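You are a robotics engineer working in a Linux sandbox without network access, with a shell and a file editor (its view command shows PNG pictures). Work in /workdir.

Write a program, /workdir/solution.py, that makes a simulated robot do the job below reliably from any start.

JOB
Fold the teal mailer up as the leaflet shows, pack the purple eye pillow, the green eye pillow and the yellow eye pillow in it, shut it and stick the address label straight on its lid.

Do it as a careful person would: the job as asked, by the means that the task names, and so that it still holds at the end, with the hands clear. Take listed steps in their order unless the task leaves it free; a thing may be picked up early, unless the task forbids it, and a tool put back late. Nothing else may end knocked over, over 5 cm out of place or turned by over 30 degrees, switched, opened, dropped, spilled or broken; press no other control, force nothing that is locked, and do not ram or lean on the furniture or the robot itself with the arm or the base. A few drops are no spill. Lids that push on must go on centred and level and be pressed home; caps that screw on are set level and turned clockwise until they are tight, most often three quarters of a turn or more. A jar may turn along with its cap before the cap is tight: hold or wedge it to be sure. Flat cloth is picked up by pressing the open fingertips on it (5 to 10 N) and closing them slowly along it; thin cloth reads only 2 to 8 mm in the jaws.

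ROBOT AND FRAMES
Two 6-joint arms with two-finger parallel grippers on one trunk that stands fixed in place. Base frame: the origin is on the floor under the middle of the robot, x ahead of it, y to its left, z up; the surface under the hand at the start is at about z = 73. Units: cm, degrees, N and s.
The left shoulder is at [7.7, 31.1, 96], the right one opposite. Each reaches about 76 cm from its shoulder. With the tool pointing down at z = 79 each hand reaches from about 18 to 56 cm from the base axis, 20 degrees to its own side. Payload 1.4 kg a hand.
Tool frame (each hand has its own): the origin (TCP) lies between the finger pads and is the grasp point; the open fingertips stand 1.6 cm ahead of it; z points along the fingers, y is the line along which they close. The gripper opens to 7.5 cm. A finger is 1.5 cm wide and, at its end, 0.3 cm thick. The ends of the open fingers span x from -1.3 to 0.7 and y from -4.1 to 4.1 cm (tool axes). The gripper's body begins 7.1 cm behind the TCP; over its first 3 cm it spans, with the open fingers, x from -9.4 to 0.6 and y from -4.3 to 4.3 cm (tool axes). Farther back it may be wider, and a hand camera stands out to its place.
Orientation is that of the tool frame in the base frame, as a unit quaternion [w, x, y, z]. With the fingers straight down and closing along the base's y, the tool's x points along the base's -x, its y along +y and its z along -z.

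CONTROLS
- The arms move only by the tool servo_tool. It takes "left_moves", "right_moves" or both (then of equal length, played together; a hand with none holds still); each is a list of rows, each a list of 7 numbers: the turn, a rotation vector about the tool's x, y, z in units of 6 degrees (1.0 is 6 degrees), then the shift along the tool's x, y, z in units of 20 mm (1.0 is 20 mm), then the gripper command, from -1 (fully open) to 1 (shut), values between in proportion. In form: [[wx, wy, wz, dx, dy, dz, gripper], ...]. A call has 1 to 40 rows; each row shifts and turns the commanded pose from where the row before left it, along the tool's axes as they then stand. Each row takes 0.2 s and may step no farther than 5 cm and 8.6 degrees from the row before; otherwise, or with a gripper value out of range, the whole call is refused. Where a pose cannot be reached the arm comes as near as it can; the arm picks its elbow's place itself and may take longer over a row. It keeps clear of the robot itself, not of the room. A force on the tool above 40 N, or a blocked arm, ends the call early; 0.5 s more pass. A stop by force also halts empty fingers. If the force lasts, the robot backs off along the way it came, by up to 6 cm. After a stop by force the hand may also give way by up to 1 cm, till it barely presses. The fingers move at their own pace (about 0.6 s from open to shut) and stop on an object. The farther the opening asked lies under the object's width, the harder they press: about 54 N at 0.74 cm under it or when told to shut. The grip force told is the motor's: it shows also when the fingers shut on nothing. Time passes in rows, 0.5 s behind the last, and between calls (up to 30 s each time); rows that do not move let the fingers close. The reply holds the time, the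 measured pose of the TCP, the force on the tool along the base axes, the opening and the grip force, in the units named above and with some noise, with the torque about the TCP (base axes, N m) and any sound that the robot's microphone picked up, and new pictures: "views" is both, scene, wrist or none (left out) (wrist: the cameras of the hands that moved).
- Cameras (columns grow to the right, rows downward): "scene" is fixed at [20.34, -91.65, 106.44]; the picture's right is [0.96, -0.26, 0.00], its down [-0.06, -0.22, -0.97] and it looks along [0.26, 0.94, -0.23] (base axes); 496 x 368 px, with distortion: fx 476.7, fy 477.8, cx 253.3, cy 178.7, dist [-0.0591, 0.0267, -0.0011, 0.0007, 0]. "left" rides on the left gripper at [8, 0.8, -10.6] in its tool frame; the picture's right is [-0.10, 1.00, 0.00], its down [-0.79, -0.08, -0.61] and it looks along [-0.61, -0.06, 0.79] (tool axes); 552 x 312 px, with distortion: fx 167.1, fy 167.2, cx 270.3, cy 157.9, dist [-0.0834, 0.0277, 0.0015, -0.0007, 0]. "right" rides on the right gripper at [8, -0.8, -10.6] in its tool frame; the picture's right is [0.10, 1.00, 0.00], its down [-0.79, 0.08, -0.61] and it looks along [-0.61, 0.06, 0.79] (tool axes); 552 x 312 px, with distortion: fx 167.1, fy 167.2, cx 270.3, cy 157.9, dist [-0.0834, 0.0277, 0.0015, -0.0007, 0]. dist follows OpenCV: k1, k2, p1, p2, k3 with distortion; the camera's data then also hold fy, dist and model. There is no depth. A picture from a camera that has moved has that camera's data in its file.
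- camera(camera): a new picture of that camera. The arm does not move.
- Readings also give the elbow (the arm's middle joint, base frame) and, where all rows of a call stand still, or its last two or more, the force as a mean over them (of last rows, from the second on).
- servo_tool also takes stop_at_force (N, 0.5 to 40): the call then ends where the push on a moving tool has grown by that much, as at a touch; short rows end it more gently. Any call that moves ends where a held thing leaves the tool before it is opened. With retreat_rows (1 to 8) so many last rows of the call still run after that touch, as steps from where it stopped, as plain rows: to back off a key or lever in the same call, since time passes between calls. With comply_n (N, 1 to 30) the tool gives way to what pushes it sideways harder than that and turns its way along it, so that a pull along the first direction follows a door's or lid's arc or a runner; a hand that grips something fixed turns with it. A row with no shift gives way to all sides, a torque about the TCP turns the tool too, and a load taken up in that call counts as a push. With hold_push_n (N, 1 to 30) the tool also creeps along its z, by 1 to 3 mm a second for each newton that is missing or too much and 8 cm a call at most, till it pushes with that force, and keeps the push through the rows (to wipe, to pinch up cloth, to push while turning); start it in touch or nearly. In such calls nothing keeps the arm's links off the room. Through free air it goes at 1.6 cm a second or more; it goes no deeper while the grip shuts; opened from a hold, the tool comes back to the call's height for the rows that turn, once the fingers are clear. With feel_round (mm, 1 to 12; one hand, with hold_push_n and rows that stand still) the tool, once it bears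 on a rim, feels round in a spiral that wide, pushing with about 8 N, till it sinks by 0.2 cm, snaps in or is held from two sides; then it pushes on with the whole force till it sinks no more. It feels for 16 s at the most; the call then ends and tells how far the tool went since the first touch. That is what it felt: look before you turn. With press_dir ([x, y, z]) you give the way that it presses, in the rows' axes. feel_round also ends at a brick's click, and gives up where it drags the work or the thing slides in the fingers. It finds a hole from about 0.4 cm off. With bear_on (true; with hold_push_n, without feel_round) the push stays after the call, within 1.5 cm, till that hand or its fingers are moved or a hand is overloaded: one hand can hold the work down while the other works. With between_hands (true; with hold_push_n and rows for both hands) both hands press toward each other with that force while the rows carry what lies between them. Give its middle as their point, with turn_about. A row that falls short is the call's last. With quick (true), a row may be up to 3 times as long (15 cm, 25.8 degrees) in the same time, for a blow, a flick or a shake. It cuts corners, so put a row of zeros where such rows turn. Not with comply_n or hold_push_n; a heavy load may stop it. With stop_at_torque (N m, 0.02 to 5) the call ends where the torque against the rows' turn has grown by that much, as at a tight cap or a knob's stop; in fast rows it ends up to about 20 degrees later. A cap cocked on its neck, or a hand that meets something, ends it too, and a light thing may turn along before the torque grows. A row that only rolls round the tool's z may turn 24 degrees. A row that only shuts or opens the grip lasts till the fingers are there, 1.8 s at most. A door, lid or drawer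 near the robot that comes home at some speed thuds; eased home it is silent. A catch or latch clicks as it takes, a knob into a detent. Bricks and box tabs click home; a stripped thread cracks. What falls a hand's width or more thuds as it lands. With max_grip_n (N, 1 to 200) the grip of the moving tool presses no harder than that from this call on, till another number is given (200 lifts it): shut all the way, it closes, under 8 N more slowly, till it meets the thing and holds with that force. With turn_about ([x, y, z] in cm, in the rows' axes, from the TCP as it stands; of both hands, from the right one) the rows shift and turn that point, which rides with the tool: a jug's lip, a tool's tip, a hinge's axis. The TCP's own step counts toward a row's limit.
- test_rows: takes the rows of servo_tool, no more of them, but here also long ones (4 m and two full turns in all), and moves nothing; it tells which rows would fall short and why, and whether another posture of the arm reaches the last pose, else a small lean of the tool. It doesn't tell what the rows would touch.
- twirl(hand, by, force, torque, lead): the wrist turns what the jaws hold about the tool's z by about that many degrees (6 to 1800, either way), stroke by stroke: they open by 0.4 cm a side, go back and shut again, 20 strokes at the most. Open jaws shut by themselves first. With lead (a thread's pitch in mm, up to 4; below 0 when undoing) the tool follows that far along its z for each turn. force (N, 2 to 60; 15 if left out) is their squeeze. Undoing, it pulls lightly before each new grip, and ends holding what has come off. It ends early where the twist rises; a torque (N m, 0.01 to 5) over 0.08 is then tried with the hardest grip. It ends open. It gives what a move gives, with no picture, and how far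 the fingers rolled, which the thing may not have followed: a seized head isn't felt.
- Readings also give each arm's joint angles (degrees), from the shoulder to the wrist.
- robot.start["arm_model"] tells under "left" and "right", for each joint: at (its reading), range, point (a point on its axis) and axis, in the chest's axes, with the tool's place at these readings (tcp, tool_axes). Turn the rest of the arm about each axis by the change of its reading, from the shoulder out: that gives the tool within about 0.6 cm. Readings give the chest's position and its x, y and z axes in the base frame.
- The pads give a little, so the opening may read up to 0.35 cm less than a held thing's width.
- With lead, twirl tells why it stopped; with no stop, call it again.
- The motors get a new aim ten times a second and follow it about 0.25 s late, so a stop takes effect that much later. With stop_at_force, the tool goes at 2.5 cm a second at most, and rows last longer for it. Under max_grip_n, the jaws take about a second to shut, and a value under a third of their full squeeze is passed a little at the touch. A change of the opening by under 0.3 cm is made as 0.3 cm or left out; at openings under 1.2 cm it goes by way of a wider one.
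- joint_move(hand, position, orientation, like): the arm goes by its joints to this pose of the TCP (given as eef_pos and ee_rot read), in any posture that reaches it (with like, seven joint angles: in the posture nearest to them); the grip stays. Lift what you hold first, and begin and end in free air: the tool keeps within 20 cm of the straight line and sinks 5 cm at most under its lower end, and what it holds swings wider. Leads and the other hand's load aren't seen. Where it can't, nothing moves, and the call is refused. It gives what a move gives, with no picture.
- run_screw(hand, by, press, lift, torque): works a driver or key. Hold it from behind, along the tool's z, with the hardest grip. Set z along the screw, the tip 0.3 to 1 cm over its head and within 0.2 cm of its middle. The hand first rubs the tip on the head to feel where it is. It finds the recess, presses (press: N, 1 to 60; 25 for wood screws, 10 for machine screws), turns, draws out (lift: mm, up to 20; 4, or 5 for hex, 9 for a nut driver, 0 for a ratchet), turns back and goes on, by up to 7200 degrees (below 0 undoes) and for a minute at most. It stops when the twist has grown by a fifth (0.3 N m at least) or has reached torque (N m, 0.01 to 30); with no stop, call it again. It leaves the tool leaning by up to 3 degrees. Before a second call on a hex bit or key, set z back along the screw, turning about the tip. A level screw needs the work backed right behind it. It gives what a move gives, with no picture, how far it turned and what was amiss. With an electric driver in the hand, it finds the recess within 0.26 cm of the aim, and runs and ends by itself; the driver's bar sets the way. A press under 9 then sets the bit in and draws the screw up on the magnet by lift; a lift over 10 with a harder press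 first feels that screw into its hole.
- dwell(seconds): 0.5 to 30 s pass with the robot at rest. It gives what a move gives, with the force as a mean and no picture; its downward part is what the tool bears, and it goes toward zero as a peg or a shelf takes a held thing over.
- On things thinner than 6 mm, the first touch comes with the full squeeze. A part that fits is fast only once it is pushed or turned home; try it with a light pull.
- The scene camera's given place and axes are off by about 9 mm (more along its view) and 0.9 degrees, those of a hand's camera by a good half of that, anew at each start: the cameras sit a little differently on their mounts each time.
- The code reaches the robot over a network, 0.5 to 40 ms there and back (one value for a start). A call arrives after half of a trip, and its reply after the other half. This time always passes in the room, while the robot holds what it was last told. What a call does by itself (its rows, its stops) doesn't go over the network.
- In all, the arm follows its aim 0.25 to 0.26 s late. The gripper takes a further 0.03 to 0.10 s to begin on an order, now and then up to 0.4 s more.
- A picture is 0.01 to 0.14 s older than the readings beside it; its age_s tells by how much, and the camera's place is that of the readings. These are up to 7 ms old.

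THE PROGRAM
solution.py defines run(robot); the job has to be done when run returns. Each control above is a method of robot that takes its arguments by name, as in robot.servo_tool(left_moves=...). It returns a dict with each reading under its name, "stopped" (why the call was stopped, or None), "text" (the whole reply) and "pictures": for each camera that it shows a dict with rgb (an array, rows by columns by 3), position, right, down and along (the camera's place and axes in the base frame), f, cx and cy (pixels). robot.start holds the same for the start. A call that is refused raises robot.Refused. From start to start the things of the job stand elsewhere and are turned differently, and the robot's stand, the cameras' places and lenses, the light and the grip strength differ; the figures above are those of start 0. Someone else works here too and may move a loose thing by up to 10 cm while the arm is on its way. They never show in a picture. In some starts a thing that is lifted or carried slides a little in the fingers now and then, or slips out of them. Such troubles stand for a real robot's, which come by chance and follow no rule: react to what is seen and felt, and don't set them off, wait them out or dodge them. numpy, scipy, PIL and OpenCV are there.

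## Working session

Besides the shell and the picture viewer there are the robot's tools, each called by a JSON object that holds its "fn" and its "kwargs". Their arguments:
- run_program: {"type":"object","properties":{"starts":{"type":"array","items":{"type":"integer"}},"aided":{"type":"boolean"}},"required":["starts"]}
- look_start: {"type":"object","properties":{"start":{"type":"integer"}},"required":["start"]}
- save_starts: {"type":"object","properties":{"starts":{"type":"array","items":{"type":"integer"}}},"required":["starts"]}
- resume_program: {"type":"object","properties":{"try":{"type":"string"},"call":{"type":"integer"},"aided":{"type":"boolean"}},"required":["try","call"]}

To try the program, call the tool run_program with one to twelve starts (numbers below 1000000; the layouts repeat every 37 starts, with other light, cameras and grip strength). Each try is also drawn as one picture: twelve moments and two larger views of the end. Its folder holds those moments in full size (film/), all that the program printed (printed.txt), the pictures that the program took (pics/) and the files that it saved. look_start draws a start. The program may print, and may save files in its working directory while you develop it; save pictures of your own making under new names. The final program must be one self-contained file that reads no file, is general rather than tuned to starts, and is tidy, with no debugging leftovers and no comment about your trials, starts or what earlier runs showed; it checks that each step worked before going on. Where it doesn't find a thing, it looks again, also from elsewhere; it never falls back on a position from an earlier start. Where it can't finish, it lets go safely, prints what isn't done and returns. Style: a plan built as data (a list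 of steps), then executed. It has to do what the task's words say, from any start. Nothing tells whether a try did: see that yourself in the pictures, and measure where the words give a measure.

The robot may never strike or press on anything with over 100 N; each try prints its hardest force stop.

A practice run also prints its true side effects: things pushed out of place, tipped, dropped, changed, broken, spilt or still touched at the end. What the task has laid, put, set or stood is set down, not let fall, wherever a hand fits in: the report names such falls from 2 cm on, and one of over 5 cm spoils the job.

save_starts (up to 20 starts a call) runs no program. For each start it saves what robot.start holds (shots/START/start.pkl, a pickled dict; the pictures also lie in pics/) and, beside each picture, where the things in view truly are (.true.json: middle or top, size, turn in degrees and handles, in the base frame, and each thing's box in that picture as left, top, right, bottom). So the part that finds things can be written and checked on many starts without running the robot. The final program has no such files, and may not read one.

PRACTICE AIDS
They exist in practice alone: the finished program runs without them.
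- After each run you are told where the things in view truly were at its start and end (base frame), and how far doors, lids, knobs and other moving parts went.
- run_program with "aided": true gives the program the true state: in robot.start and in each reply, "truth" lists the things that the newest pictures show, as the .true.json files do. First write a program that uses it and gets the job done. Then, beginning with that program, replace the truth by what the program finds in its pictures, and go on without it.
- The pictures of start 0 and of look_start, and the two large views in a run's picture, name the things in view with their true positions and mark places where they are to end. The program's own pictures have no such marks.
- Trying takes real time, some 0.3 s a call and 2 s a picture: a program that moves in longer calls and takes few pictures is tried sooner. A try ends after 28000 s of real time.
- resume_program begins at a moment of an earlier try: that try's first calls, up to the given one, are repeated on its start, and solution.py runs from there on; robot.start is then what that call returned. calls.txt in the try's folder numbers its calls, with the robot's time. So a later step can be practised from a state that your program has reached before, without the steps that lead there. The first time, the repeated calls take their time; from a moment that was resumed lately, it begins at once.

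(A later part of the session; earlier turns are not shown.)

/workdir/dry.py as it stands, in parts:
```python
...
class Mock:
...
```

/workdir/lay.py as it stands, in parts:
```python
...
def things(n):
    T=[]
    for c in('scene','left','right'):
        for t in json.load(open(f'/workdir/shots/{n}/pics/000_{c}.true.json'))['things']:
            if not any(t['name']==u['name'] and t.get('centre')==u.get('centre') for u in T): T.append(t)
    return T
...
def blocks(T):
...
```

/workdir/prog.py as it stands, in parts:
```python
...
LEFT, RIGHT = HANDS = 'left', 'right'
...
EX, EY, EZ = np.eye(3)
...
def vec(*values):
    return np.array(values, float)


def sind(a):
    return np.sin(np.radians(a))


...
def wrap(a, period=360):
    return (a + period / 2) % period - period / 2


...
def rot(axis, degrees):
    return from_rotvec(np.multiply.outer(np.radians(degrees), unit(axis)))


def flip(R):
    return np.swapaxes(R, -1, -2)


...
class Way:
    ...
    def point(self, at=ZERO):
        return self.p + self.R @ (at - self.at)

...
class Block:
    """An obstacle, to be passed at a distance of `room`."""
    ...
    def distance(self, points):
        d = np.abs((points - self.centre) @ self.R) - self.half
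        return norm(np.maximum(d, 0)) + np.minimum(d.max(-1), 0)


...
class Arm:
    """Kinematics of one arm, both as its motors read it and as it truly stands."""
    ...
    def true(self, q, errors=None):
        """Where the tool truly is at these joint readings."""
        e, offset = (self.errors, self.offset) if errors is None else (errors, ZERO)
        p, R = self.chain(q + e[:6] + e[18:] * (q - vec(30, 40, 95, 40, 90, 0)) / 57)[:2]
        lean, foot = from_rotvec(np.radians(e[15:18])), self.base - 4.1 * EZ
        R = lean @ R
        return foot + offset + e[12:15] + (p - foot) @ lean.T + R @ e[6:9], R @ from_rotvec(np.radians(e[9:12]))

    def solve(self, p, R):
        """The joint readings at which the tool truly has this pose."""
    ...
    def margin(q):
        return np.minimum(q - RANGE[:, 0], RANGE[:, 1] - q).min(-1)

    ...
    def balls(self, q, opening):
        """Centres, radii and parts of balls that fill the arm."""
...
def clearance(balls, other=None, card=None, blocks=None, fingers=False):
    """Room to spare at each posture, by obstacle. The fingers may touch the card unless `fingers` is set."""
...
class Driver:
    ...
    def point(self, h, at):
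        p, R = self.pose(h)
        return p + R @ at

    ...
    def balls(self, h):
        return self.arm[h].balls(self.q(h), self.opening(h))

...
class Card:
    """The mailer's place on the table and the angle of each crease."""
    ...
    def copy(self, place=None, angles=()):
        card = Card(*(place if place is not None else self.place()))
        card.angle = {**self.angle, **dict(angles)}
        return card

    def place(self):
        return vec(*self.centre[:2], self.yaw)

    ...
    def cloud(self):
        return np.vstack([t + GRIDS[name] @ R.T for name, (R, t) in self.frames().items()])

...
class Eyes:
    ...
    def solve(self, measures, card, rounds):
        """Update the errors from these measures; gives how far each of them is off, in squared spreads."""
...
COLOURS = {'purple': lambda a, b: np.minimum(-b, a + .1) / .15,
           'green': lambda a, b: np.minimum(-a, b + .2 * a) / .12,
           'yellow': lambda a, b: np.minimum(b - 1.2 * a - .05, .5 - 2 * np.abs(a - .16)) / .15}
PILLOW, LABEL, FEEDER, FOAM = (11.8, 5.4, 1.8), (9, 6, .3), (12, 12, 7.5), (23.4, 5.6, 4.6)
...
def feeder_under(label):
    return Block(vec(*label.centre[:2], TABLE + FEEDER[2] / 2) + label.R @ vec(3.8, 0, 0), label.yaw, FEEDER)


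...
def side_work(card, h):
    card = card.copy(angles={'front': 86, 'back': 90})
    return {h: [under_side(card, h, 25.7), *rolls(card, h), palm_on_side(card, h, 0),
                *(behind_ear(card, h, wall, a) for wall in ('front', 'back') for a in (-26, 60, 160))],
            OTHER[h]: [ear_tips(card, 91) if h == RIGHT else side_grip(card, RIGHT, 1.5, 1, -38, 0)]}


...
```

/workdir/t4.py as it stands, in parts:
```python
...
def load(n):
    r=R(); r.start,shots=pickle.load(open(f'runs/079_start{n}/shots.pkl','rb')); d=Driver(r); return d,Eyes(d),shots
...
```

```bash
cd /workdir && cat solution.py dry.py build.py t2.py viz.py lay.py mock.py crop.py; ls runs | tail -20
```

```text
import sys,pickle,time; sys.path.insert(0,'/workdir')
from prog import *
def run(robot):
    t=time.time(); s=Worker(robot); shots=[]; s.blocks['low']=Block((45,0,76),0,(60,140,10),0)
    for h in HANDS: s.go(h,home(h))
    shots+=[s.eyes.shoot(c) for c in (SCENE,LEFT,RIGHT)]
    for h in HANDS:
        for q in SURVEY:
            s.go(h,Way(*s.arm[h].true(vec(*q)))); shots.append(s.eyes.shoot(h))
        s.go(h,home(h))
    shots+=[s.eyes.shoot(SCENE)]
    pickle.dump((robot.start,shots),open('shots.pkl','wb')); print(time.time()-t,s.driver.last['clock'])
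import pickle,json,sys,os,runpy
from prog import *
class Mock:
    class Refused(Exception): pass
    def __init__(s,n):
        s.n=n; s.start=pickle.load(open(f'/workdir/shots/{n}/start.pkl','rb'))
        s.c={h:(np.array(s.start[h+'_eef_pos']),Rotation.from_quat(np.roll(s.start[h+'_ee_rot'],-1)).as_matrix()) for h in HANDS}; s.o={h:s.start[h+'_opening'] for h in HANDS}; s.t=0; s.calls=0; s.pics=0
    def reply(s):
        r=dict(stopped=None,text='',clock=round(s.t,1),pictures=s.start['pictures'])
        for h,(p,R) in s.c.items(): r.update({h+'_eef_pos':list(p),h+'_ee_rot':list(np.roll(Rotation.from_matrix(R).as_quat(),1)),h+'_ft_force':[0,0,0],h+'_opening':s.o[h],h+'_grip_force':0})
        return r
    def camera(s,camera): s.pics+=1; return s.reply()
    def dwell(s,seconds): s.t+=seconds; return s.reply()
    def servo_tool(s,left_moves=None,right_moves=None,**k):
        s.calls+=1
        for h,m in(('left',left_moves),('right',right_moves)):
            for w in np.array(m or []):
                p,R=s.c[h]; assert norm(w[3:6])*2<=5 and norm(w[:3])*6<=8.6
                s.c[h]=(p+R@w[3:6]*2,R@from_rotvec(np.radians(w[:3]*6)));s.o[h]=(1-w[6])*3.75
        s.t+=.5+.2*len(left_moves or right_moves); return s.reply()
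if __name__=='__main__':
    os.makedirs('/tmp/mock',exist_ok=True); os.chdir('/tmp/mock')
    runpy.run_path('/workdir/solution.py')['run'](Mock(int(sys.argv[1])))
import glob,sys
def text(): return ''.join(open(f).read() for f in sorted(glob.glob('/workdir/src/[0-9]*.py'))).rstrip()+'\n'
open('/workdir/prog.py','w').write(text())
if 'final' in sys.argv: open('/workdir/solution.py','w').write(text())
import box,pickle,glob,sys,time
from t1 import *
TRUE={'front':'front wall','back':'back wall','lid':'lid','tuck':'tuck flap'}
for w in HANDS: TRUE.update({f'{w} front ear':w+' front ear',f'{w} back ear':w+' back ear',f'{w} outer':w+' outer wall',f'{w} top':w+' wall top',f'{w} inner':w+' inner wall',f'{w} wing':w+' lid wing'})
d,e,first,shots=load(30,'014_start30'); card=find_flat([e.view(s) for s in first]); c,ok=e.calibrate(first+shots[:28],card)
off=c.place()-vec(36.7,-.6,2.2); cases=[]
for f in sorted(glob.glob('runs/0[5-7]*_start30/rec.pkl')):
    try: H=[x for x in pickle.load(open(f.replace('rec.pkl','state2.pkl'),'rb')) if 'box' in x['mem']]
    except Exception as ex: continue
    if not H: continue
    for i,x in enumerate(pickle.load(open(f,'rb'))):
        T={t['name'].replace('teal mailer ',''):t for t in x['truth'] or []}
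        st=[y for y in H if y['last']['clock']<=x['read']['clock']+.01] or H[:1]; a=st[-1]['mem']['box'].a
        ang={(k if k[-1] not in 'LR' else {'L':'left ','R':'right '}[k[-1]]+{'fear':'front ear','bear':'back ear'}.get(k[:-1],k[:-1])):v for k,v in a.items() if k!='base'}
        ang.update({n:T[k]['now'] for n,k in TRUE.items() if k in T})
        if 'teal mailer' in T and len(ang)==16 and T['teal mailer']['tilt']<2:
            m=T['teal mailer']; d.last=x['read']; cases.append((f[5:8],i,Shot(d,x['cam'],x['pic']),Card(*(vec(*m['centre'][:2],m['yaw']+90)+off)).copy(angles=ang)))
print(len(cases),[(c,sum(k[2].camera==c for k in cases)) for c in (SCENE,LEFT,RIGHT)])
pickle.dump((e.errors,e.covariance,cases),open('/tmp/cases.pkl','wb'))
for c in cases:
    if c[2].camera!=SCENE: print(c[0],c[1],c[2].camera[0],end='; ')
from prog import *
def draw(card,view,k=2,crop=None):
    im=cv2.resize(np.uint8(view.rgb[...,::-1]),None,fx=k,fy=k,interpolation=cv2.INTER_CUBIC)
    px,n,backed,_,_=visible_edges(card,view)
    if len(px):
        off,found,_=find_edges(view,px,n,backed,np.zeros(len(px))+.3)
        for p,b,o,f in zip(px,backed,off,found):
            cv2.circle(im,tuple(np.int32((p+.5)*k*16-8)),14,(0,0,255) if not f or abs(o)>1.5 else (255,0,255) if b else (0,255,255),-1,cv2.LINE_AA,4)
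    return im
def sheet(T,cols,size=(552,312),f='/workdir/v/a.png'):
    T=[cv2.resize(t,size,interpolation=cv2.INTER_AREA) for t in T]; T+=[T[0]*0]*(-len(T)%cols)
    cv2.imwrite(f,np.vstack([np.hstack(T[i:i+cols]) for i in range(0,len(T),cols)]))
import json,numpy as np,cv2
from core import *
from flat import H
def things(n):
    T=[]
    for c in('scene','left','right'):
        for t in json.load(open(f'/workdir/shots/{n}/pics/000_{c}.true.json'))['things']:
            if not any(t['name']==u['name'] and t.get('centre')==u.get('centre') for u in T): T.append(t)
    return T
if __name__=='__main__':
    s=2.4; tiles=[]
    for n in range(37):
        im=np.full((int(80*s),int(130*s),3),255,np.uint8); px=lambda p:np.int32(np.c_[(68-np.array(p)[:,1])*s,(88-np.array(p)[:,0])*s])
        T=things(n); cv2.line(im,*map(tuple,px([[16.5,40],[16.5,-40]])),(0,0,0),2)
        for t in T:
            if 'size' not in t or 'centre' not in t: continue
            c=np.array(t['centre'][:2]); R=rot(EZ,t['yaw'])[:2,:2]
            if t['name']=='teal mailer':
                h=np.array([p for p in H if p]); h=np.r_[h,h[::-1]*[1,-1]]; cv2.fillPoly(im,[px(c+h@rot(EZ,t['yaw']+90)[:2,:2].T)],(170,170,0)); m=t
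            else:
                q=np.array([[1,1],[1,-1],[-1,-1],[-1,1]])*np.array(t['size'][:2])/2
                cv2.fillPoly(im,[px(c+q@R.T)],{'eye pillow':(200,0,200),'address label':(0,0,255),'label feeder':(90,90,90)}.get(t['name'],(0,160,255)))
                if t['name']=='address label': cv2.polylines(im,[px(c+(np.array([[6,6],[6,-6],[-6,-6],[-6,6]])+[0,3.8])@R.T)],True,(0,0,0))
                if t['name']=='foam insert':
                    e=c[0]-16.5; cv2.line(im,*map(tuple,px([[e,68],[e,-62]])),(0,120,0),1); cv2.line(im,*map(tuple,px([[e+50,20],[e+50,-30]])),(0,120,0),1)
        cv2.putText(im,f"{n} {m['centre'][:2]} {m['yaw']+90:.0f}",(3,12),0,.42,(0,0,0)); cv2.rectangle(im,(0,0),im.shape[1::-1],(0,0,0)); tiles.append(im)
    tiles+=[tiles[0]*0]*5
    cv2.imwrite('v/a.png',np.vstack([np.hstack(tiles[i*6:i*6+6]) for i in range(7)]))
def blocks(T):
    B={}
    for t in T:
        if t['name']=='eye pillow': B['pillow%d'%len(B)]=Block(t['centre'],t['yaw'],t['size'],0)
        if t['name']=='address label':
            B['label']=Block(t['centre'],t['yaw'],(6,9,.3)); B['feeder']=Block(A(*t['centre'][:2],76.75)+rot(EZ,t['yaw'])@A(0,3.8,0),t['yaw'],(12,12,7.5))
        if t['name']=='foam insert': B['foam']=Block(t['centre'],t['yaw'],t['size'])
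    return B
"""Kinematic dry run of solution.py: reach and clearance only."""
import sys,json,pickle,runpy,os
sys.path.insert(0,'/workdir')
from core import *
class Mock:
    class Refused(Exception): pass
    def __init__(s,n,last=None):
        s.start=pickle.load(open(f'/workdir/shots/{n}/start.pkl','rb')); s.arm={h:Arm(s.start,h) for h in HANDS}
        if last: s.start.update(last)
        s.start['truth']=sum([json.load(open(f'/workdir/shots/{n}/pics/000_{c}.true.json'))['things'] for c in('scene','left','right')],[])
        s.c={h:(np.array(s.start[h+'_eef_pos']),quat(s.start[h+'_ee_rot'])) for h in HANDS}; s.o={h:s.start[h+'_opening'] for h in HANDS}; s.t=0; s.n=0
    def reply(s):
        r=dict(stopped=None,text='',clock=round(s.t,1),truth=s.start['truth'],pictures=s.start['pictures'])
        for h,(p,R) in s.c.items():
            x=Rot.from_matrix(R).as_quat(); r.update({h+'_eef_pos':list(p),h+'_ee_rot':[x[3],*x[:3]],h+'_ft_force':[0,0,0],h+'_opening':s.o[h],h+'_grip_force':0})
        return r
    def camera(s,camera): return s.reply()
    def dwell(s,seconds): s.t+=seconds; return s.reply()
    def servo_tool(s,left_moves=None,right_moves=None,**k):
        s.n+=1
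        for h,m in(('left',left_moves),('right',right_moves)):
            for w in np.array(m or []):
                p,R=s.c[h]; assert np.linalg.norm(w[3:6])*2<=5 and np.linalg.norm(w[:3])*6<=8.6
                s.c[h]=(p+R@w[3:6]*2,R@rv(np.radians(w[:3]*6)));s.o[h]=(1-w[6])*3.75
        s.t+=.5+.2*len(left_moves or right_moves); return s.reply()
if __name__=='__main__':
    os.makedirs('/tmp/mock',exist_ok=True); os.chdir('/tmp/mock'); last=None
    if len(sys.argv)>2: 
        d=glob.glob('/workdir/runs/'+sys.argv[2]+'*')[0]; t=[float(l.split()[1]) for l in open(d+'/calls.txt') if l.split()[0]==sys.argv[3]][0]
        last=min(pickle.load(open(d+'/state2.pkl','rb')),key=lambda e:abs(e['last']['clock']-t))['last']
    m=Mock(int(sys.argv[1]),last)
    try: runpy.run_path('/workdir/solution.py')['run'](m)
    except RuntimeError as e: print(e); os.system('tail -2 log.txt')
    print('dry run:',m.n,'calls',round(m.t),'s')
import cv2,numpy as np,sys,glob
d=sorted(glob.glob('/workdir/runs/'+(sys.argv[1] if sys.argv[1]!='.' else '')+'*'))[-1]; fs=sorted(glob.glob(d+'/pics/*.png')); k=float(sys.argv[2]); cols=int(sys.argv[3]); T=[]
for n in sys.argv[4:]:
    f=fs[int(n)]; im=cv2.imread(f)
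    if 'scene' in f: im=im[80:340,90:420]
    else: im=cv2.resize(im[:,78:474],(330,260),interpolation=cv2.INTER_AREA)
    im=cv2.resize(im,None,fx=k,fy=k,interpolation=cv2.INTER_CUBIC); cv2.putText(im,n,(5,18),0,.6,(0,255,255),2); T.append(im)
T+=[T[0]*0]*(-len(T)%cols); cv2.imwrite('/workdir/v/a.png',np.vstack([np.hstack(T[i:i+cols]) for i in range(0,len(T),cols)]))
065_start30
066_start30
067_start30
068_start30
069_start30
070_start30
071_start30
072_start30
073_start30
074_start30
075_start30
076_start30
077_start30
078_start30
079_start1
079_start20
079_start23
079_start26
079_start5
079_start8
```

```bash
cd /workdir && python3 lay.py && cat shots/0/pics/000_scene.true.json | head -c 3500; python3 -c "
from lay import *
for n in range(37):
    T=things(n); m=[t for t in T if t['name']=='teal mailer'][0]
    P=[(round(t['centre'][0]),round(t['centre'][1]),round((t['yaw']+180)%180-90)) for t in T if t['name']=='eye pillow']
    L=[(round(t['centre'][0]),round(t['centre'][1]),round(t['yaw']+90)) for t in T if t['name']=='address label']
    F=[(round(t['centre'][0]-16.5),round(t['centre'][1])) for t in T if t['name']=='foam insert']
    print(n,[round(x) for x in m['centre'][:2]],round(m['yaw']+90),P,L,F)
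"
```

```text
{"time_s": 0.0, "things": [{"name": "teal mailer", "centre": [36.6, -9.5, 73.1], "size": [21.6, 13.3, 0.3], "yaw": -86.0, "tilt": 0, "foot_top_z": [73.0, 73.3], "box": [177, 234, 279, 286]}, {"name": "eye pillow", "centre": [33.2, 30.1, 73.9], "size": [5.4, 11.8, 1.8], "yaw": -172.0, "tilt": 0, "foot_top_z": [73.0, 74.8], "box": [165, 193, 193, 209]}, {"name": "teal mailer inside", "top": [37.0, -9.5, 73.3], "size": [17.2, 10.6], "yaw": -86.0}, {"name": "eye pillow", "centre": [45.2, 27.2, 73.9], "size": [5.4, 11.8, 1.8], "yaw": 16.0, "tilt": 0, "foot_top_z": [73.0, 74.8], "box": [210, 193, 246, 209]}, {"name": "eye pillow", "centre": [61.6, 17.0, 73.9], "size": [5.4, 11.8, 1.8], "yaw": -49.0, "tilt": 0, "foot_top_z": [73.0, 74.8], "box": [279, 198, 315, 215]}, {"name": "address label", "centre": [47.6, -43.8, 80.5], "size": [6.0, 9.0, 0.0], "yaw": -122.0, "tilt": 0, "foot_top_z": [80.4, 80.6], "box": [327, 279, 406, 308]}, {"name": "foam insert", "centre": [36.7, 43.5, 75.3], "size": [5.6, 23.4, 4.6], "yaw": -89.0, "tilt": 0, "foot_top_z": [73.0, 77.6], "box": [145, 172, 227, 197]}, {"name": "teal mailer front wall", "centre": [26.8, -10.3, 73.1], "moves": "turns", "axis": [-0.08, 1.0, 0.0], "pivot": [30.0, -10.1, 73.1], "now": 0.0, "shut_open": [90.0, 0.0], "box": [146, 243, 203, 292]}, {"name": "gift tray", "centre": [36.7, 62.0, 75.1], "size": [25.3, 24.6, 4.2], "yaw": -90.0, "tilt": 0, "foot_top_z": [73.0, 77.2], "box": [139, 158, 223, 191]}, {"name": "teal mailer left front ear", "centre": [25.8, 3.2, 73.1], "handles": [[26.0, 5.6, 73.1]], "moves": "turns", "axis": [1.0, 0.08, 0.0], "pivot": [25.9, 0.2, 73.1], "now": -0.0, "shut_open": [90.0, 0.0], "box": [146, 233, 176, 247]}, {"name": "teal mailer right front ear", "centre": [27.9, -23.7, 73.1], "handles":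 [[28.5, -26.2, 73.1]], "moves": "turns", "axis": [-1.0, -0.08, 0.0], "pivot": [27.5, -20.8, 73.1], "now": -0.0, "shut_open": [90.0, 0.0], "box": [164, 285, 210, 308]}, {"name": "teal mailer left outer wall", "centre": [35.5, 4.5, 73.1], "moves": "turns", "axis": [1.0, 0.08, 0.0], "pivot": [35.8, 1.3, 73.1], "now": 0.0, "shut_open": [90.0, 0.0], "box": [171, 225, 239, 243]}, {"name": "teal mailer right outer wall", "centre": [37.7, -23.6, 73.1], "moves": "turns", "axis": [-1.0, -0.08, 0.0], "pivot": [37.4, -20.3, 73.1], "now": 0.0, "shut_open": [90.0, 0.0], "box": [203, 274, 295, 305]}, {"name": "teal mailer left wall top", "centre": [35.3, 8.1, 73.1], "moves": "turns", "axis": [1.0, 0.08, 0.0], "pivot": [35.3, 7.7, 73.1], "now": 0.0, "shut_open": [90.0, 0.0], "box": [172, 225, 229, 233]}, {"name": "teal mailer back wall", "centre": [46.5, -8.8, 73.1], "moves": "turns", "axis": [0.08, -1.0, 0.0], "pivot": [43.2, -9.0, 73.1], "now": -0.0, "shut_open": [90.0, 0.0], "box": [241, 231, 312, 274]}, {"name": "teal mailer right wall top", "centre": [38.0, -27.2, 73.1], "moves": "turns", "axis": [-1.0, -0.08, 0.0], "pivot": [37.9, -26.8, 73.1], "now": 0.0, "shut_open": [90.0, 0.0], "box": [215, 290, 295, 305]}]}0 [37, -10] 4 [(33, 30, -82), (45, 27, -74), (62, 17, 41)] [(48, -44, -32)] [(20, 44)]
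1 [40, 2] -20 [(28, 29, -28), (49, 38, -44), (66, 41, 77)] [(51, -32, 25)] [(25, 58)]
2 [35, -10] 14 [(31, 36, -59), (41, 22, -88), (56, 19, 43)] [(55, -34, 7)] []
3 [35, -11] -10 [(26, 18, -74), (40, 31, -89), (56, 21, -81)] [(48, -39, -3)] [(20, 44)]
4 [40, -2] 28 [(33, 31, 76), (44, 32, 66), (59, 31, 9)] [(52, -36, 32)] []
5 [36, 0] -10 [(30, 38, 66), (44, 36, 89), (60, 21, -4)] [(54, -32, 11)] []
6 [42, -8] 0 [(43, 34, -70), (65, 34, -49), (60, 18, -36)] [(59, -33, -20)] [(30, 48)]
7 [32, 4] 7 [(28, 37, 56), (41, 33, -85), (58, 38, -75)] [(55, -30, 21)] [(20, 54)]
8 [31, 4] 6 [(52, 29, -27), (22, 42, -62), (38, 41, 48)] [(52, -22, 6)] []
9 [40, -2] -18 [(31, 27, -81), (47, 26, 1), (63, 20, 83)] [(51, -44, 29)] [(25, 48)]
10 [39, -5] 9 [(32, 34, 27), (47, 35, -68), (62, 37, -83)] [(56, -26, -18)] [(25, 54)]
11 [36, 5] 31 [(28, 37, 20), (39, 34, 84), (53, 38, -45)] [(46, -37, 35)] []
12 [37, -8] -5 [(32, 20, 56), (50, 23, 75), (65, 18, 79)] [(58, -42, -5)] []
13 [37, -3] -7 [(28, 24, -89), (57, 20, -74), (44, 24, -20)] [(45, -46, 37)] []
14 [43, -2] -34 [(34, 34, 56), (57, 37, 46), (69, 22, -53)] [(52, -42, 9)] [(25, 48)]
15 [40, -2] 12 [(37, 35, 19), (51, 31, -90), (65, 28, 74)] [(58, -25, 3)] []
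16 [32, -4] -29 [(25, 26, 71), (39, 28, -61), (54, 24, -52)] [(51, -39, -25)] []
17 [30, -16] 1 [(23, 20, 89), (34, 23, 80), (46, 11, 56)] [(43, -38, -31)] []
18 [41, -1] 1 [(32, 33, 80), (44, 34, 84), (63, 30, 11)] [(49, -34, 1)] []
19 [41, -11] 0 [(37, 23, -38), (47, 37, 78), (52, 21, -17)] [(61, -36, 25)] []
20 [28, -1] -4 [(22, 36, 81), (35, 36, 59), (44, 21, -19)] [(46, -25, -35)] []
21 [42, 4] -20 [(33, 37, -64), (48, 39, -89), (65, 21, 80)] [(57, -27, -30)] [(25, 54)]
22 [29, -11] 17 [(27, 26, 39), (45, 31, 32), (49, 16, -73)] [(51, -36, -8)] []
23 [44, -8] -27 [(38, 26, 1), (63, 25, -55), (65, 11, 44)] [(62, -41, -19)] [(30, 38)]
24 [39, -8] 18 [(33, 31, -65), (50, 23, -87), (61, 33, 3)] [(60, -34, 30)] [(25, 48)]
25 [34, -13] 16 [(27, 22, 67), (38, 18, -73), (54, 22, -88)] [(51, -35, -23)] [(20, 44)]
26 [35, -19] 3 [(33, 18, 13), (46, 15, -68), (62, 10, 76)] [(47, -52, -8)] [(25, 38)]
27 [32, 13] -2 [(29, 45, -23), (58, 33, -66), (45, 41, -88)] [(59, -30, 22)] []
28 [40, -12] -20 [(33, 27, -60), (45, 30, -62), (56, 15, -48)] [(60, -40, 20)] []
29 [33, -8] 20 [(30, 27, 63), (42, 24, -80), (54, 29, -53)] [(51, -35, -13)] [(20, 44)]
30 [37, -1] 2 [(28, 32, 78), (41, 34, 16), (61, 28, 72)] [(47, -32, -25)] [(20, 54)]
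31 [41, -2] -15 [(32, 33, 62), (43, 38, -85), (57, 33, 28)] [(52, -38, 19)] []
32 [32, 8] 16 [(27, 43, -32), (42, 41, 86), (54, 47, -13)] [(48, -31, 17)] [(20, 58)]
33 [36, 4] 17 [(32, 41, 66), (44, 46, -55), (64, 37, -73)] [(56, -27, 20)] []
34 [39, -7] -24 [(32, 30, -71), (44, 33, -73), (62, 26, 86)] [(53, -40, 29)] []
35 [40, 1] -34 [(36, 43, 3), (44, 32, -90), (53, 34, -65)] [(61, -36, 37)] []
36 [33, -8] -19 [(27, 29, -90), (39, 28, -67), (55, 23, 71)] [(48, -40, 9)] [(20, 48)]
```

View /workdir/v/a.png

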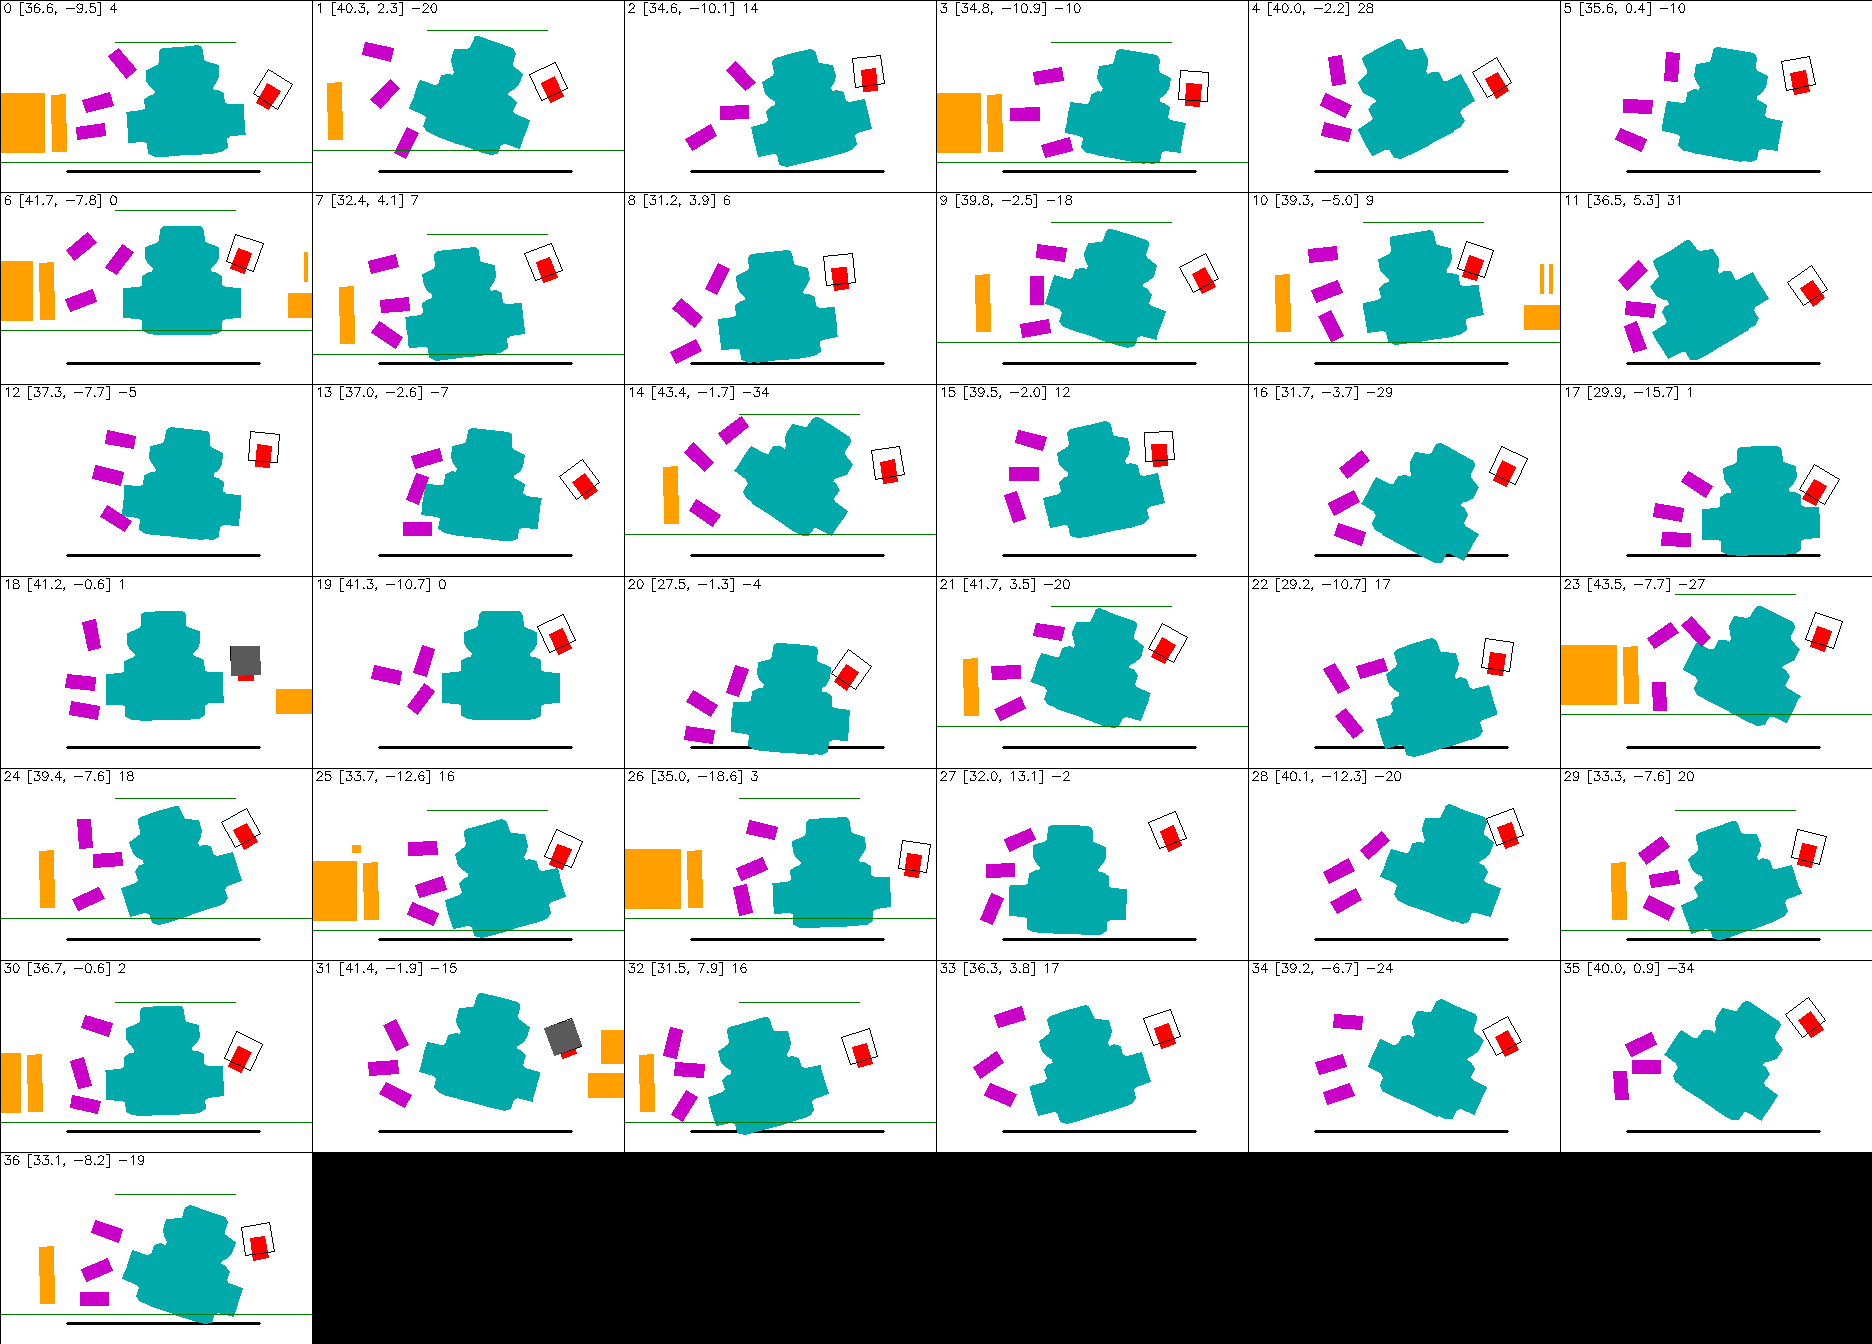

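```bash
cd /workdir && ls runs/060_start30 runs/079_start1; for i in 048 050 052 053 054 055 056 057 058 059 060 061 062 063 064 065 066; do f=runs/${i}_start30/solution.py; [ -f $f ] && { echo "== $i"; grep -v '^import\|^from\|^def run' $f | cut -c1-420 | head -12; }; done; nproc; free -g
```

```text
runs/060_start30:
calls.txt
film
film.png
log.txt
pics
printed.txt
rec.pkl
solution.py
state2.pkl

runs/079_start1:
calls.txt
film
film.png
pics
printed.txt
shots.pkl
solution.py
== 048
    s=Job(robot); s.roll('left')
== 050
    s=Job(robot); s.fold_back(); s.press_back(); s.carry(40.5,0); s.home('right'); s.front(); s.lift('right',12*EZ); s.clamp('right',7.5); s.ear('left',-1); s.ear('left',1); s.tap()
    if s.mock: s.roll('left')
== 052
    s=Job(robot); b=s.b; s.box.a['back']=76; h='left'; j=1
    w=s.ear_at(h,j,-26).but(card=None,F=O3); far=w.but(d=s.box.D(0,4.5,1.5)); s.go(left=hover(far,7)); b.move(left=far); s.see('far',('left',),[h])
    b.move(left=w); s.see('w',('left',),[h])
    for e in (0,20,45,70): b.move(left=s.ear_at(h,j,e)); s.see(str(e),('left',),[h])
== 053
    s=Job(robot); b=s.b; s.box.a['back']=76; w=b.way['right'].but(R=s.ori(-20,2,90))
    b.move(right=w.but(o=2),hold=1); b.move(right=w,hold=4); s.accept('right'); s.see('re',hands=['right'])
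    s.ear('left',1); s.tap(); s.roll('left')
== 054
    s=Job(robot); b=s.b; s.see('start',hands=HANDS)
    s.both_ears('left',s.box.a['back'])
    b.move(right=b.way['right'].but(o=3,F=O3),hold=2); s.lift('right',10*EZ); s.see('free',('scene','right'),HANDS)
== 055
    s=Job(robot); b=s.b; s.see('start',hands=HANDS)
    s.both_ears('left',69)
    b.move(right=b.way['right'].but(o=3,F=O3),hold=2); s.lift('right',10*EZ); s.see('free',('scene','right'),HANDS)
== 056
    s=Job(robot); b=s.b; w=b.way['left']; p,R=b.pose('left')
    b.move(left=w.but(p=p+R@w.at,R=R,F=-1*EZ)); s.shift('left',40.5,3); b.move(left=b.way['left'].but(F=-15*EZ))
    s.ear('right',-1); s.ear('right',1); s.roll('right')
== 057
    s=Job(robot); b=s.b; w=b.way['left']; p,R=b.pose('left')
    b.move(left=w.but(p=p+R@w.at,R=R,F=-1*EZ)); s.shift('left',40.5,3); b.move(left=b.way['left'].but(F=-15*EZ))
    s.ear('right',1); s.ear('right',-1); s.roll('right')
== 058
    s=Job(robot); b=s.b; s.roll('right')
== 059
    s=Job(robot); b=s.b; s.roll('right')
== 060
    s=Job(robot); b=s.b; h='right'; k=-1; P=s.box.P; C=('scene',); palm=A(.6,0,-7.1)
    w=W(P(-3.9,k*10.46,8),s.ori(-47),2.5,palm); b.move(right=w); b.move(right=w.but(o=0),hold=8,max_grip_n=8); s.see('shut',C,hands=[h])
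    w=w.but(d=-1*EZ,o=0)
    for F in(8,20): b.move(right=w.but(F=-F*EZ),hold=2,speed=3); s.see('press',C,hands=[h])
    p,R=b.pose('left'); l=b.way['left']; b.move(left=l.but(p=p+R@l.at,R=R,F=O3,o=3),hold=3,max_grip_n=200); s.see('left off',C,hands=[h])
    s.lift('left',A(-4,0,10)); s.go(left=W(P(-4,8,10),s.ori(-20,35,-60),0,tip())); s.see('look',('left',),hands=[h])
    b.move(right=w.but(F=-30*EZ),hold=2,speed=3); s.see('press',C+('left',),hands=[h])
    b.move(right=w.but(d=.7*EZ)); s.see('off',C,hands=[h])
== 061
    s=Job(robot); b=s.b; h='right'; k=-1; P=s.box.P; C=('scene','left'); palm=A(.6,0,-7.1)
    s.go(left=W(P(-4,5,8),s.ori(-38,15,-80),7.5,tip())); s.see('look',('left',))
    w=b.way[h].but(d=-.4*EZ,F=-22*EZ); b.move(right=w,hold=1); s.see('press',C,hands=[h])
    for o in(1.3,1.7,2.1): b.move(right=w.but(o=o),hold=2,max_grip_n=200); s.see('open',C,hands=[h])
    b.move(right=w.but(o=0),hold=3); s.see('hard',C,hands=[h])
    b.move(right=w.but(o=0,F=O3,d=.7*EZ)); b.move(right=w.but(o=2.5,F=O3,d=.7*EZ),hold=2); s.see('off',C,hands=[h])
== 062
    s=Job(robot); b=s.b
    s.hold_wall('right'); s.lift('left',A(-3,4,8)); s.go(left=W(A(38,24,88),DOWN,0)); b.move(right=b.way['right'].but(F=-1*EZ)); s.shift('right',40.5,-1); b.move(right=b.way['right'].but(F=-12*EZ)); s.ear('left',1); s.roll('left',True)
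== 063
    s=Job(robot); b=s.b
    s.wing_back('left'); s.roll('left',True)
== 064
    s=Job(robot); b=s.b
    s.latch('left')
== 065
    s=Job(robot); b=s.b
    s.latch('left')
== 066
    s=Job(robot); b=s.b; h='left'; k=1; P=s.box.P
    def show(tag):
        if s.mock: return
        b.look('scene'); t=b.truth; a=[t['left '+n]['now'] for n in('outer wall','wall top','inner wall')]; c=np.cumsum(a); w=b.way[h]
        log(tag,a,'tip v',10.8+6.53*cosd(c[0])+.68*cosd(c[1])+6.61*cosd(c[2]),'z',6.53*sind(c[0])+.68*sind(c[1])+6.61*sind(c[2])-.15,'err',b.point(h,w.at)-w.p,'push',b.push(h).round(),b.last[h+'_opening'],b.last[h+'_grip_force'])
    w=W(P(-4.3,k*10.46,7.0),s.ori(-47),1.7,A(.6,0,-7.1)); b.move(left=w,hold=1); show('on')
    for F in(15,28): b.move(left=w.but(F=-F*EZ),hold=3); show(F)
    w=w.but(F=-15*EZ,o=0); b.move(left=w.but(o=1.7))
    for g in(4,6,8,11,15,20,50):
        if b.clicks: break
        b.move(left=w,hold=6,max_grip_n=g); show(('grip',g))
    if not b.clicks:
2
               total        used        free      shared  buff/cache   available
Mem:               3           0           3           0           0           3
Swap:              0           0           0
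```

```bash
cd /workdir && cat > src/8a_survey.py <<'EOF'
# ---------------------------------------------------------------- finding the things and making room

SURVEY = [(0, 21, 112, 69, 40, -85), (26, 42, 83, 15, 42, -79), (11, 19, 141, -41, 70, -100),
          (63, 19, 138, -35, 144, -43), (26, 4, 123, 54, 113, -95), (61, 49, 84, 74, 141, -70),
          (9, 19, 143, -24, 36, 101), (62, 6, 102, 55, 111, 58), (33, 63, 36, 80, 51, 33), (-4, 46, 68, 82, 71, 38)]
# For each part of the work: its waypoints, the creases that are bent by then, and the range of x that suits it.
UPRIGHT = {'front': 90, 'back': 90}
ROLLED = {h: {f'{h} outer': 90, f'{h} top': 90, f'{h} inner': 90, f'{h} front ear': 90, f'{h} back ear': 90}
          for h in HANDS}
WORKS = {'flat': (flat_work, {}, (32, 39)),
         'front': (front_work, {'back': 70}, (40, 45)),
         RIGHT: (lambda card: side_work(card, RIGHT), UPRIGHT, (39, 45)),
         LEFT: (lambda card: side_work(card, LEFT), {**UPRIGHT, **ROLLED[RIGHT]}, (39, 45)),
         'lid': (lid_work, {**UPRIGHT, **ROLLED[RIGHT], **ROLLED[LEFT]}, (44, 49)),
         'shut': (shut_work, {**UPRIGHT, **ROLLED[RIGHT], **ROLLED[LEFT]}, (41, 45))}


class Surveyor(Worker):
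    """Finds the things and decides where each part of the work is done."""

    def fixed(self):
        return {name: block for name, block in self.blocks.items() if name not in COLOURS}

    def crowding(self, part, places):
        """How much room the card and the hands lack for a part of the work with the card at each place."""
        work, angles, _ = WORKS[part]
        card, turns = Card(0, 0, 0).copy(angles=angles), rot(EZ, places[:, 2])
        shifts = places[:, None] * (1, 1, 0)
        points = card.cloud()[::5] @ flip(turns) + shifts
        lack = {'card ' + n: np.maximum(1.5 - block.distance(points).min(1), 0) ** 2 * 3 for n, block in self.fixed().items()}
        for h, ways in work(card).items():
            p = np.array([w.point() for w in ways]) @ flip(turns) + shifts
            R = turns[:, None] @ np.array([w.R for w in ways])
            Q = self.arm[h].solve(p.reshape(-1, 3), R.reshape(-1, 3, 3))
            room = clearance(self.arm[h].balls(Q, 2), blocks=self.fixed())
            room['table'] = (Arm.margin(Q) - 4) / 4
            for n, r in room.items():
                lack[h + ' ' + n] = (np.maximum(.5 - r, 0) ** 2).reshape(len(places), -1).sum(1)
        return lack
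EOF
cat > src/9_plan.py <<'EOF'
EOF
python3 build.py
cat > world.py <<'EOF'
from prog import *
import json
def things(n):
    T=[]
    for c in('scene','left','right'):
        for t in json.load(open(f'/workdir/shots/{n}/pics/000_{c}.true.json'))['things']:
            if not any(t['name']==u['name'] and t.get('centre')==u.get('centre') for u in T): T.append(t)
    return T
def world(n):
    T=things(n); m=[t for t in T if t['name']=='teal mailer'][0]; card=Card(*m['centre'][:2],m['yaw']+90); B={}
    for c,t in zip(COLOURS,[t for t in T if t['name']=='eye pillow']): B[c]=Block(t['centre'],wrap(t['yaw']+90,180),PILLOW,0)
    t=[t for t in T if t['name']=='address label'][0]; B['label']=Block(t['centre'],t['yaw']+90,LABEL); B['feeder']=feeder_under(B['label'])
    F=[t['centre'] for t in T if t['name']=='foam insert']; far=card.cloud()[:,0].max()
    edge=min(e for e in(15,20.5,25,30) if e+50>far)
    y=min([y for y in(38,44,48,54,58) if y>max(card.centre[1]+49,max(B[c].centre[1]+abs(sind(B[c].yaw))*5.9+6 for c in COLOURS))] or [60])
    c=F[0] if F else (edge+16.5,y,75.3); B['foam']=Block(vec(*c)-1.5*EY,0,FOAM)
    B['stand']=Block((max(65,far+1)+10,-2,83),0,(20,44,20),0)
    return card,B
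EOF
cat > t9.py <<'EOF'
from world import *; from dry import Mock; import time,sys
for n in map(int,sys.argv[1:]):
    s=Surveyor(Mock(n)); s.card,s.blocks=world(n); t=time.time(); print(n,s.card.place().round(),'foam',s.blocks['foam'].centre[:2].round(),'label',s.blocks['label'].centre[:2].round(),round(s.blocks['label'].yaw))
    for part,(_,_,(a,b)) in WORKS.items():
        places=vec(*itertools.product(np.linspace(a,b,4),np.arange(-14,15,2),(-20,-10,0,10)))
        L=s.crowding(part,places); tot=sum(L.values())+.002*places[:,2]**2+.003*(places[:,1]-s.blocks['foam'].centre[1]+50)**2; i=tot.argmin()
        print('   ',part,places[i].round(),{k:round(v[i],1) for k,v in L.items() if v[i]>.1})
    print(time.time()-t)
EOF
python3 t9.py 30 8 10 17 20 21 23 26 27 6
```

```text
30 [37. -1.  2.] foam [37. 52.] label [ 47. -32.] -25
    flat [37.  2.  0.] {'card stand': np.float64(0.2), 'right shelf': np.float64(0.1)}
    front [40.  2.  0.] {}
    right [39.  8.  0.] {}
    left [39.  2.  0.] {}
    lid [47.  0.  0.] {'right feeder': np.float64(0.2)}
    shut [45.  2. 10.] {}
1.3619840145111084
8 [31.  4.  6.] foam [32. 52.] label [ 52. -22.] 6
    flat [32.  8. 10.] {'card stand': np.float64(1.7), 'left table': np.float64(0.4), 'left shelf': np.float64(0.9)}
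    front [40.  2.  0.] {}
    right [39. 12.  0.] {}
    left [39.  2.  0.] {}
    lid [49.  0.  0.] {'right label': np.float64(0.3), 'right feeder': np.float64(0.2)}
    shut [45.  8. 10.] {}
1.3144583702087402
10 [39. -5.  9.] foam [42. 52.] label [ 56. -26.] -18
    flat [39. -2.  0.] {}
    front [40.  2.  0.] {}
    right [39.  8.  0.] {}
    left [39.  2.  0.] {}
    lid [46. -2.  0.] {'right label': np.float64(0.3)}
    shut [45.  2. 10.] {}
1.2942357063293457
17 [ 30. -16.   1.] foam [32. 36.] label [ 43. -38.] -31
    flat [37.  0.  0.] {'card stand': np.float64(8.2), 'right shelf': np.float64(0.1), 'right label': np.float64(0.5)}
    front [40. -2.  0.] {}
    right [ 41.   2. -10.] {}
    left [ 39. -14.   0.] {}
    lid [46. -2.  0.] {}
    shut [44. -4. 10.] {'right shelf': np.float64(0.5)}
1.2967300415039062
20 [28. -1. -4.] foam [32. 52.] label [ 46. -25.] -35
    flat [32.  8. 10.] {'card stand': np.float64(1.7), 'left table': np.float64(0.4), 'left shelf': np.float64(0.9)}
    front [40.  4.  0.] {'card feeder': np.float64(0.2)}
    right [ 41.  10. -10.] {}
    left [39.  2.  0.] {}
    lid [49.  0.  0.] {}
    shut [45.  8. 10.] {}
1.297544240951538
21 [ 42.   4. -20.] foam [42. 52.] label [ 57. -27.] -30
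    flat [39. -2.  0.] {}
    front [40.  2.  0.] {}
    right [39.  6.  0.] {}
    left [39.  2.  0.] {}
    lid [46. -2.  0.] {'right label': np.float64(0.2)}
    shut [45.  2. 10.] {}
1.3035523891448975
23 [ 44.  -8. -27.] foam [47. 37.] label [ 62. -41.] -19
    flat [ 39. -14.   0.] {}
    front [ 40. -14.   0.] {}
    right [39. -8.  0.] {}
    left [ 39. -14.   0.] {}
    lid [ 44.  -8. -10.] {}
    shut [45.  2. 10.] {}
1.3174326419830322
26 [ 35. -19.   3.] foam [42. 37.] label [ 47. -52.] -8
    flat [ 34. -10.  10.] {}
    front [ 40. -14.   0.] {}
    right [39. -8.  0.] {}
    left [ 39. -14.   0.] {}
    lid [ 44.  -8. -10.] {}
    shut [45.  2. 10.] {}
1.2980859279632568
27 [32. 13. -2.] foam [32. 58.] label [ 59. -30.] 22
    flat [32.  8. 10.] {'card stand': np.float64(1.2), 'left table': np.float64(0.4), 'left shelf': np.float64(0.9)}
    front [40.  4.  0.] {}
    right [39.  8.  0.] {}
    left [39.  8.  0.] {}
    lid [46. -2.  0.] {}
    shut [45.  8. 10.] {}
1.2965481281280518
6 [42. -8.  0.] foam [47. 47.] label [ 59. -33.] -20
    flat [39. -4.  0.] {}
    front [40. -4.  0.] {}
    right [39.  0.  0.] {}
    left [39. -4.  0.] {}
    lid [46. -2.  0.] {}
    shut [45.  2. 10.] {}
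1.3080854415893555
```

```bash
cd /workdir && grep -h -E '^ *[0-9.]* *(handle|tab|held|clamped|pinched|tight|104|flat|shut|gripped|eased) ' runs/0[4-7]*_start30/log.txt | cut -c1-230 | awk '!s[$2]++ || s[$2]<4' | head -50; head -c 1200 runs/070_start30/log.txt; for i in 067 068 069 070 071 072 073 074 075 076 077 078; do f=runs/${i}_start30/solution.py; [ -f $f ] && { echo "== $i"; grep -v '^import\|^from\|^def run' $f | cut -c1-300 | head -5; }; done
```

```text
eased [89.6, 90.8, 89.2] tip v 10.12 z -0.23 err [-0.7   0.33 -0.83] push [  0.   1. -28.] 1.24 0.1
resumed True
[start] t=498.9 n=1 [47.9, 0.2, 73.2] -90.0 0 bw=89 fw=89 liw=89 low=90 lwt=91 riw=94 rlwg=-5 row=90 rwt=87
    settle left [-0.08 -0.04 -0.32] [ 0.15  0.23 -0.16]
    settle left [-0.08 -0.02 -0.2 ] [ 0.14  0.23 -0.16]
    settle left [ 0.1  -0.08  0.06] [-0.   -0.19  0.06]
   !! ['the right forearm leant on something, up to 10 N']
[104] t=515.3 n=2 [48.0, 0.3, 73.2] -90.0 0 bw=88 fw=89 llwg=-2 lwt=91 l=2 riw=94 rlwg=-5 row=90 rwt=87 tf=102
     left err [-0.22  0.04 -0.32] [-0.1  1.2  0.1] push [-0.5 -0.3  2.8] o 0.23 56.7 q [  5.  54. 108. -86.  21.  92.]
   !! ['the right forearm leant on something, up to 23 N']
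   !! ['the right forearm leant on something, up to 22 N']
[tuck] t=519.3 n=3 [47.8, 1.0, 73.5] -88.0 3 bw=89 fw=89 llwg=3 lwt=91 l=2 riw=94 rlwg=-5 row=90 rwt=86 tf=66
   !! ['the right forearm leant on something, up to 8 N']
   !! ['the right forearm leant on something, up to 6 N']
[105] t=534.0 n=4 [47.7, 0.8, 73.3] -87.0 1 fw=89 liw=89 llwg=100 low=90 lwt=91 l=-3 riw=93 row=90 rwt=87 tf=52
     left err [ 0.04 -0.41  0.02] [-0.4  0.2 -1.3] push [-0.1  0.4 -0.1] o 0.37 5.9 q [ 36.  26. 112.  -7. 133.  37.]
[wing] t=537.9 n=5 [47.9, 0.9, 73.4] -88.0 1 bw=== 067
    s=Job(robot); b=s.b; s.see('start')
    if s.mock: s.box.c[:2]=41.1,-1.6; s.box.yaw=-2
    s.off_wall('left'); s.off_wall('right'); s.home('right'); s.see('free')
    for c,yaw,v in(((27.8,32.5),168,-6),((40.8,34.3),-74,6),((61.1,22.6),163,0)): s.pack(A(*c),yaw,v)
== 068
    s=Job(robot); b=s.b; s.see('start')
    s.pack(A(61.1,22.6),163,0); s.home('left'); s.slide('right',48,0); s.fold_tuck(); s.fold_wings(); s.lower()
== 069
    s=Job(robot); b=s.b; s.see('start')
    s.fold_tuck(); s.fold_wings(); s.lower(); s.shut()
== 070
    s=Job(robot); b=s.b; s.see('start'); b.move(right=b.way['right'].but(F=-10*EZ))
    s.fold_tuck(); s.fold_wing('left'); s.off_wall('right'); s.fold_wing('right'); s.lower(); s.shut(); s.press_lid()
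== 071
    s=Job(robot); b=s.b; s.see('start'); s.off_wall('right'); s.home('right')
    try: s.fold_tuck(); s.fold_wings(); s.flatten(); s.lower(); s.shut(); s.press_lid()
    except RuntimeError as e: log(e)
== 072
    s=Job(robot); b=s.b; s.see('start'); s.off_wall('right'); s.slide('right',48,0)
    try: s.fold_tuck(); s.off_wall('right'); s.fold_wings(); s.flatten(); s.lower(); s.shut(); s.press_lid()
    except RuntimeError as e: log(e)
== 073
    s=Job(robot); b=s.b; s.see('start')
    try: s.fold_wing('left'); s.off_wall('right'); s.fold_wing('right'); s.lower(); s.shut(); s.press_lid()
    except RuntimeError as e: log(e)
== 074
    s=Job(robot); b=s.b; s.see('start')
    try: s.fold_wing('left'); s.off_wall('right'); s.fold_wing('right'); s.off_side('right',0); s.lower(); s.shut(); s.press_lid()
    except RuntimeError as e: log(e)
== 075
    s=Job(robot); b=s.b; s.see('start')
    try: s.fold_wing('left'); s.off_wall('right'); s.fold_wing('right'); s.off_side('right',0); s.lower(); s.shut(); s.press_lid()
    except RuntimeError as e: log(e)
== 076
    s=Job(robot); b=s.b; s.frozen=1; s.see('start')
    try: s.let_lid('left',29); s.shut()
    except RuntimeError as e: log(e)
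== 077
    s=Job(robot); b=s.b; s.see('start')
    try: s.home('left'); s.take_label((46.6,-32,80.5),-25,0,30,-1)
    except RuntimeError as e: log(e)
== 078
    s=Job(robot); b=s.b; s.see('start')
    try: s.stick(-1)
    except RuntimeError as e: log(e)
```

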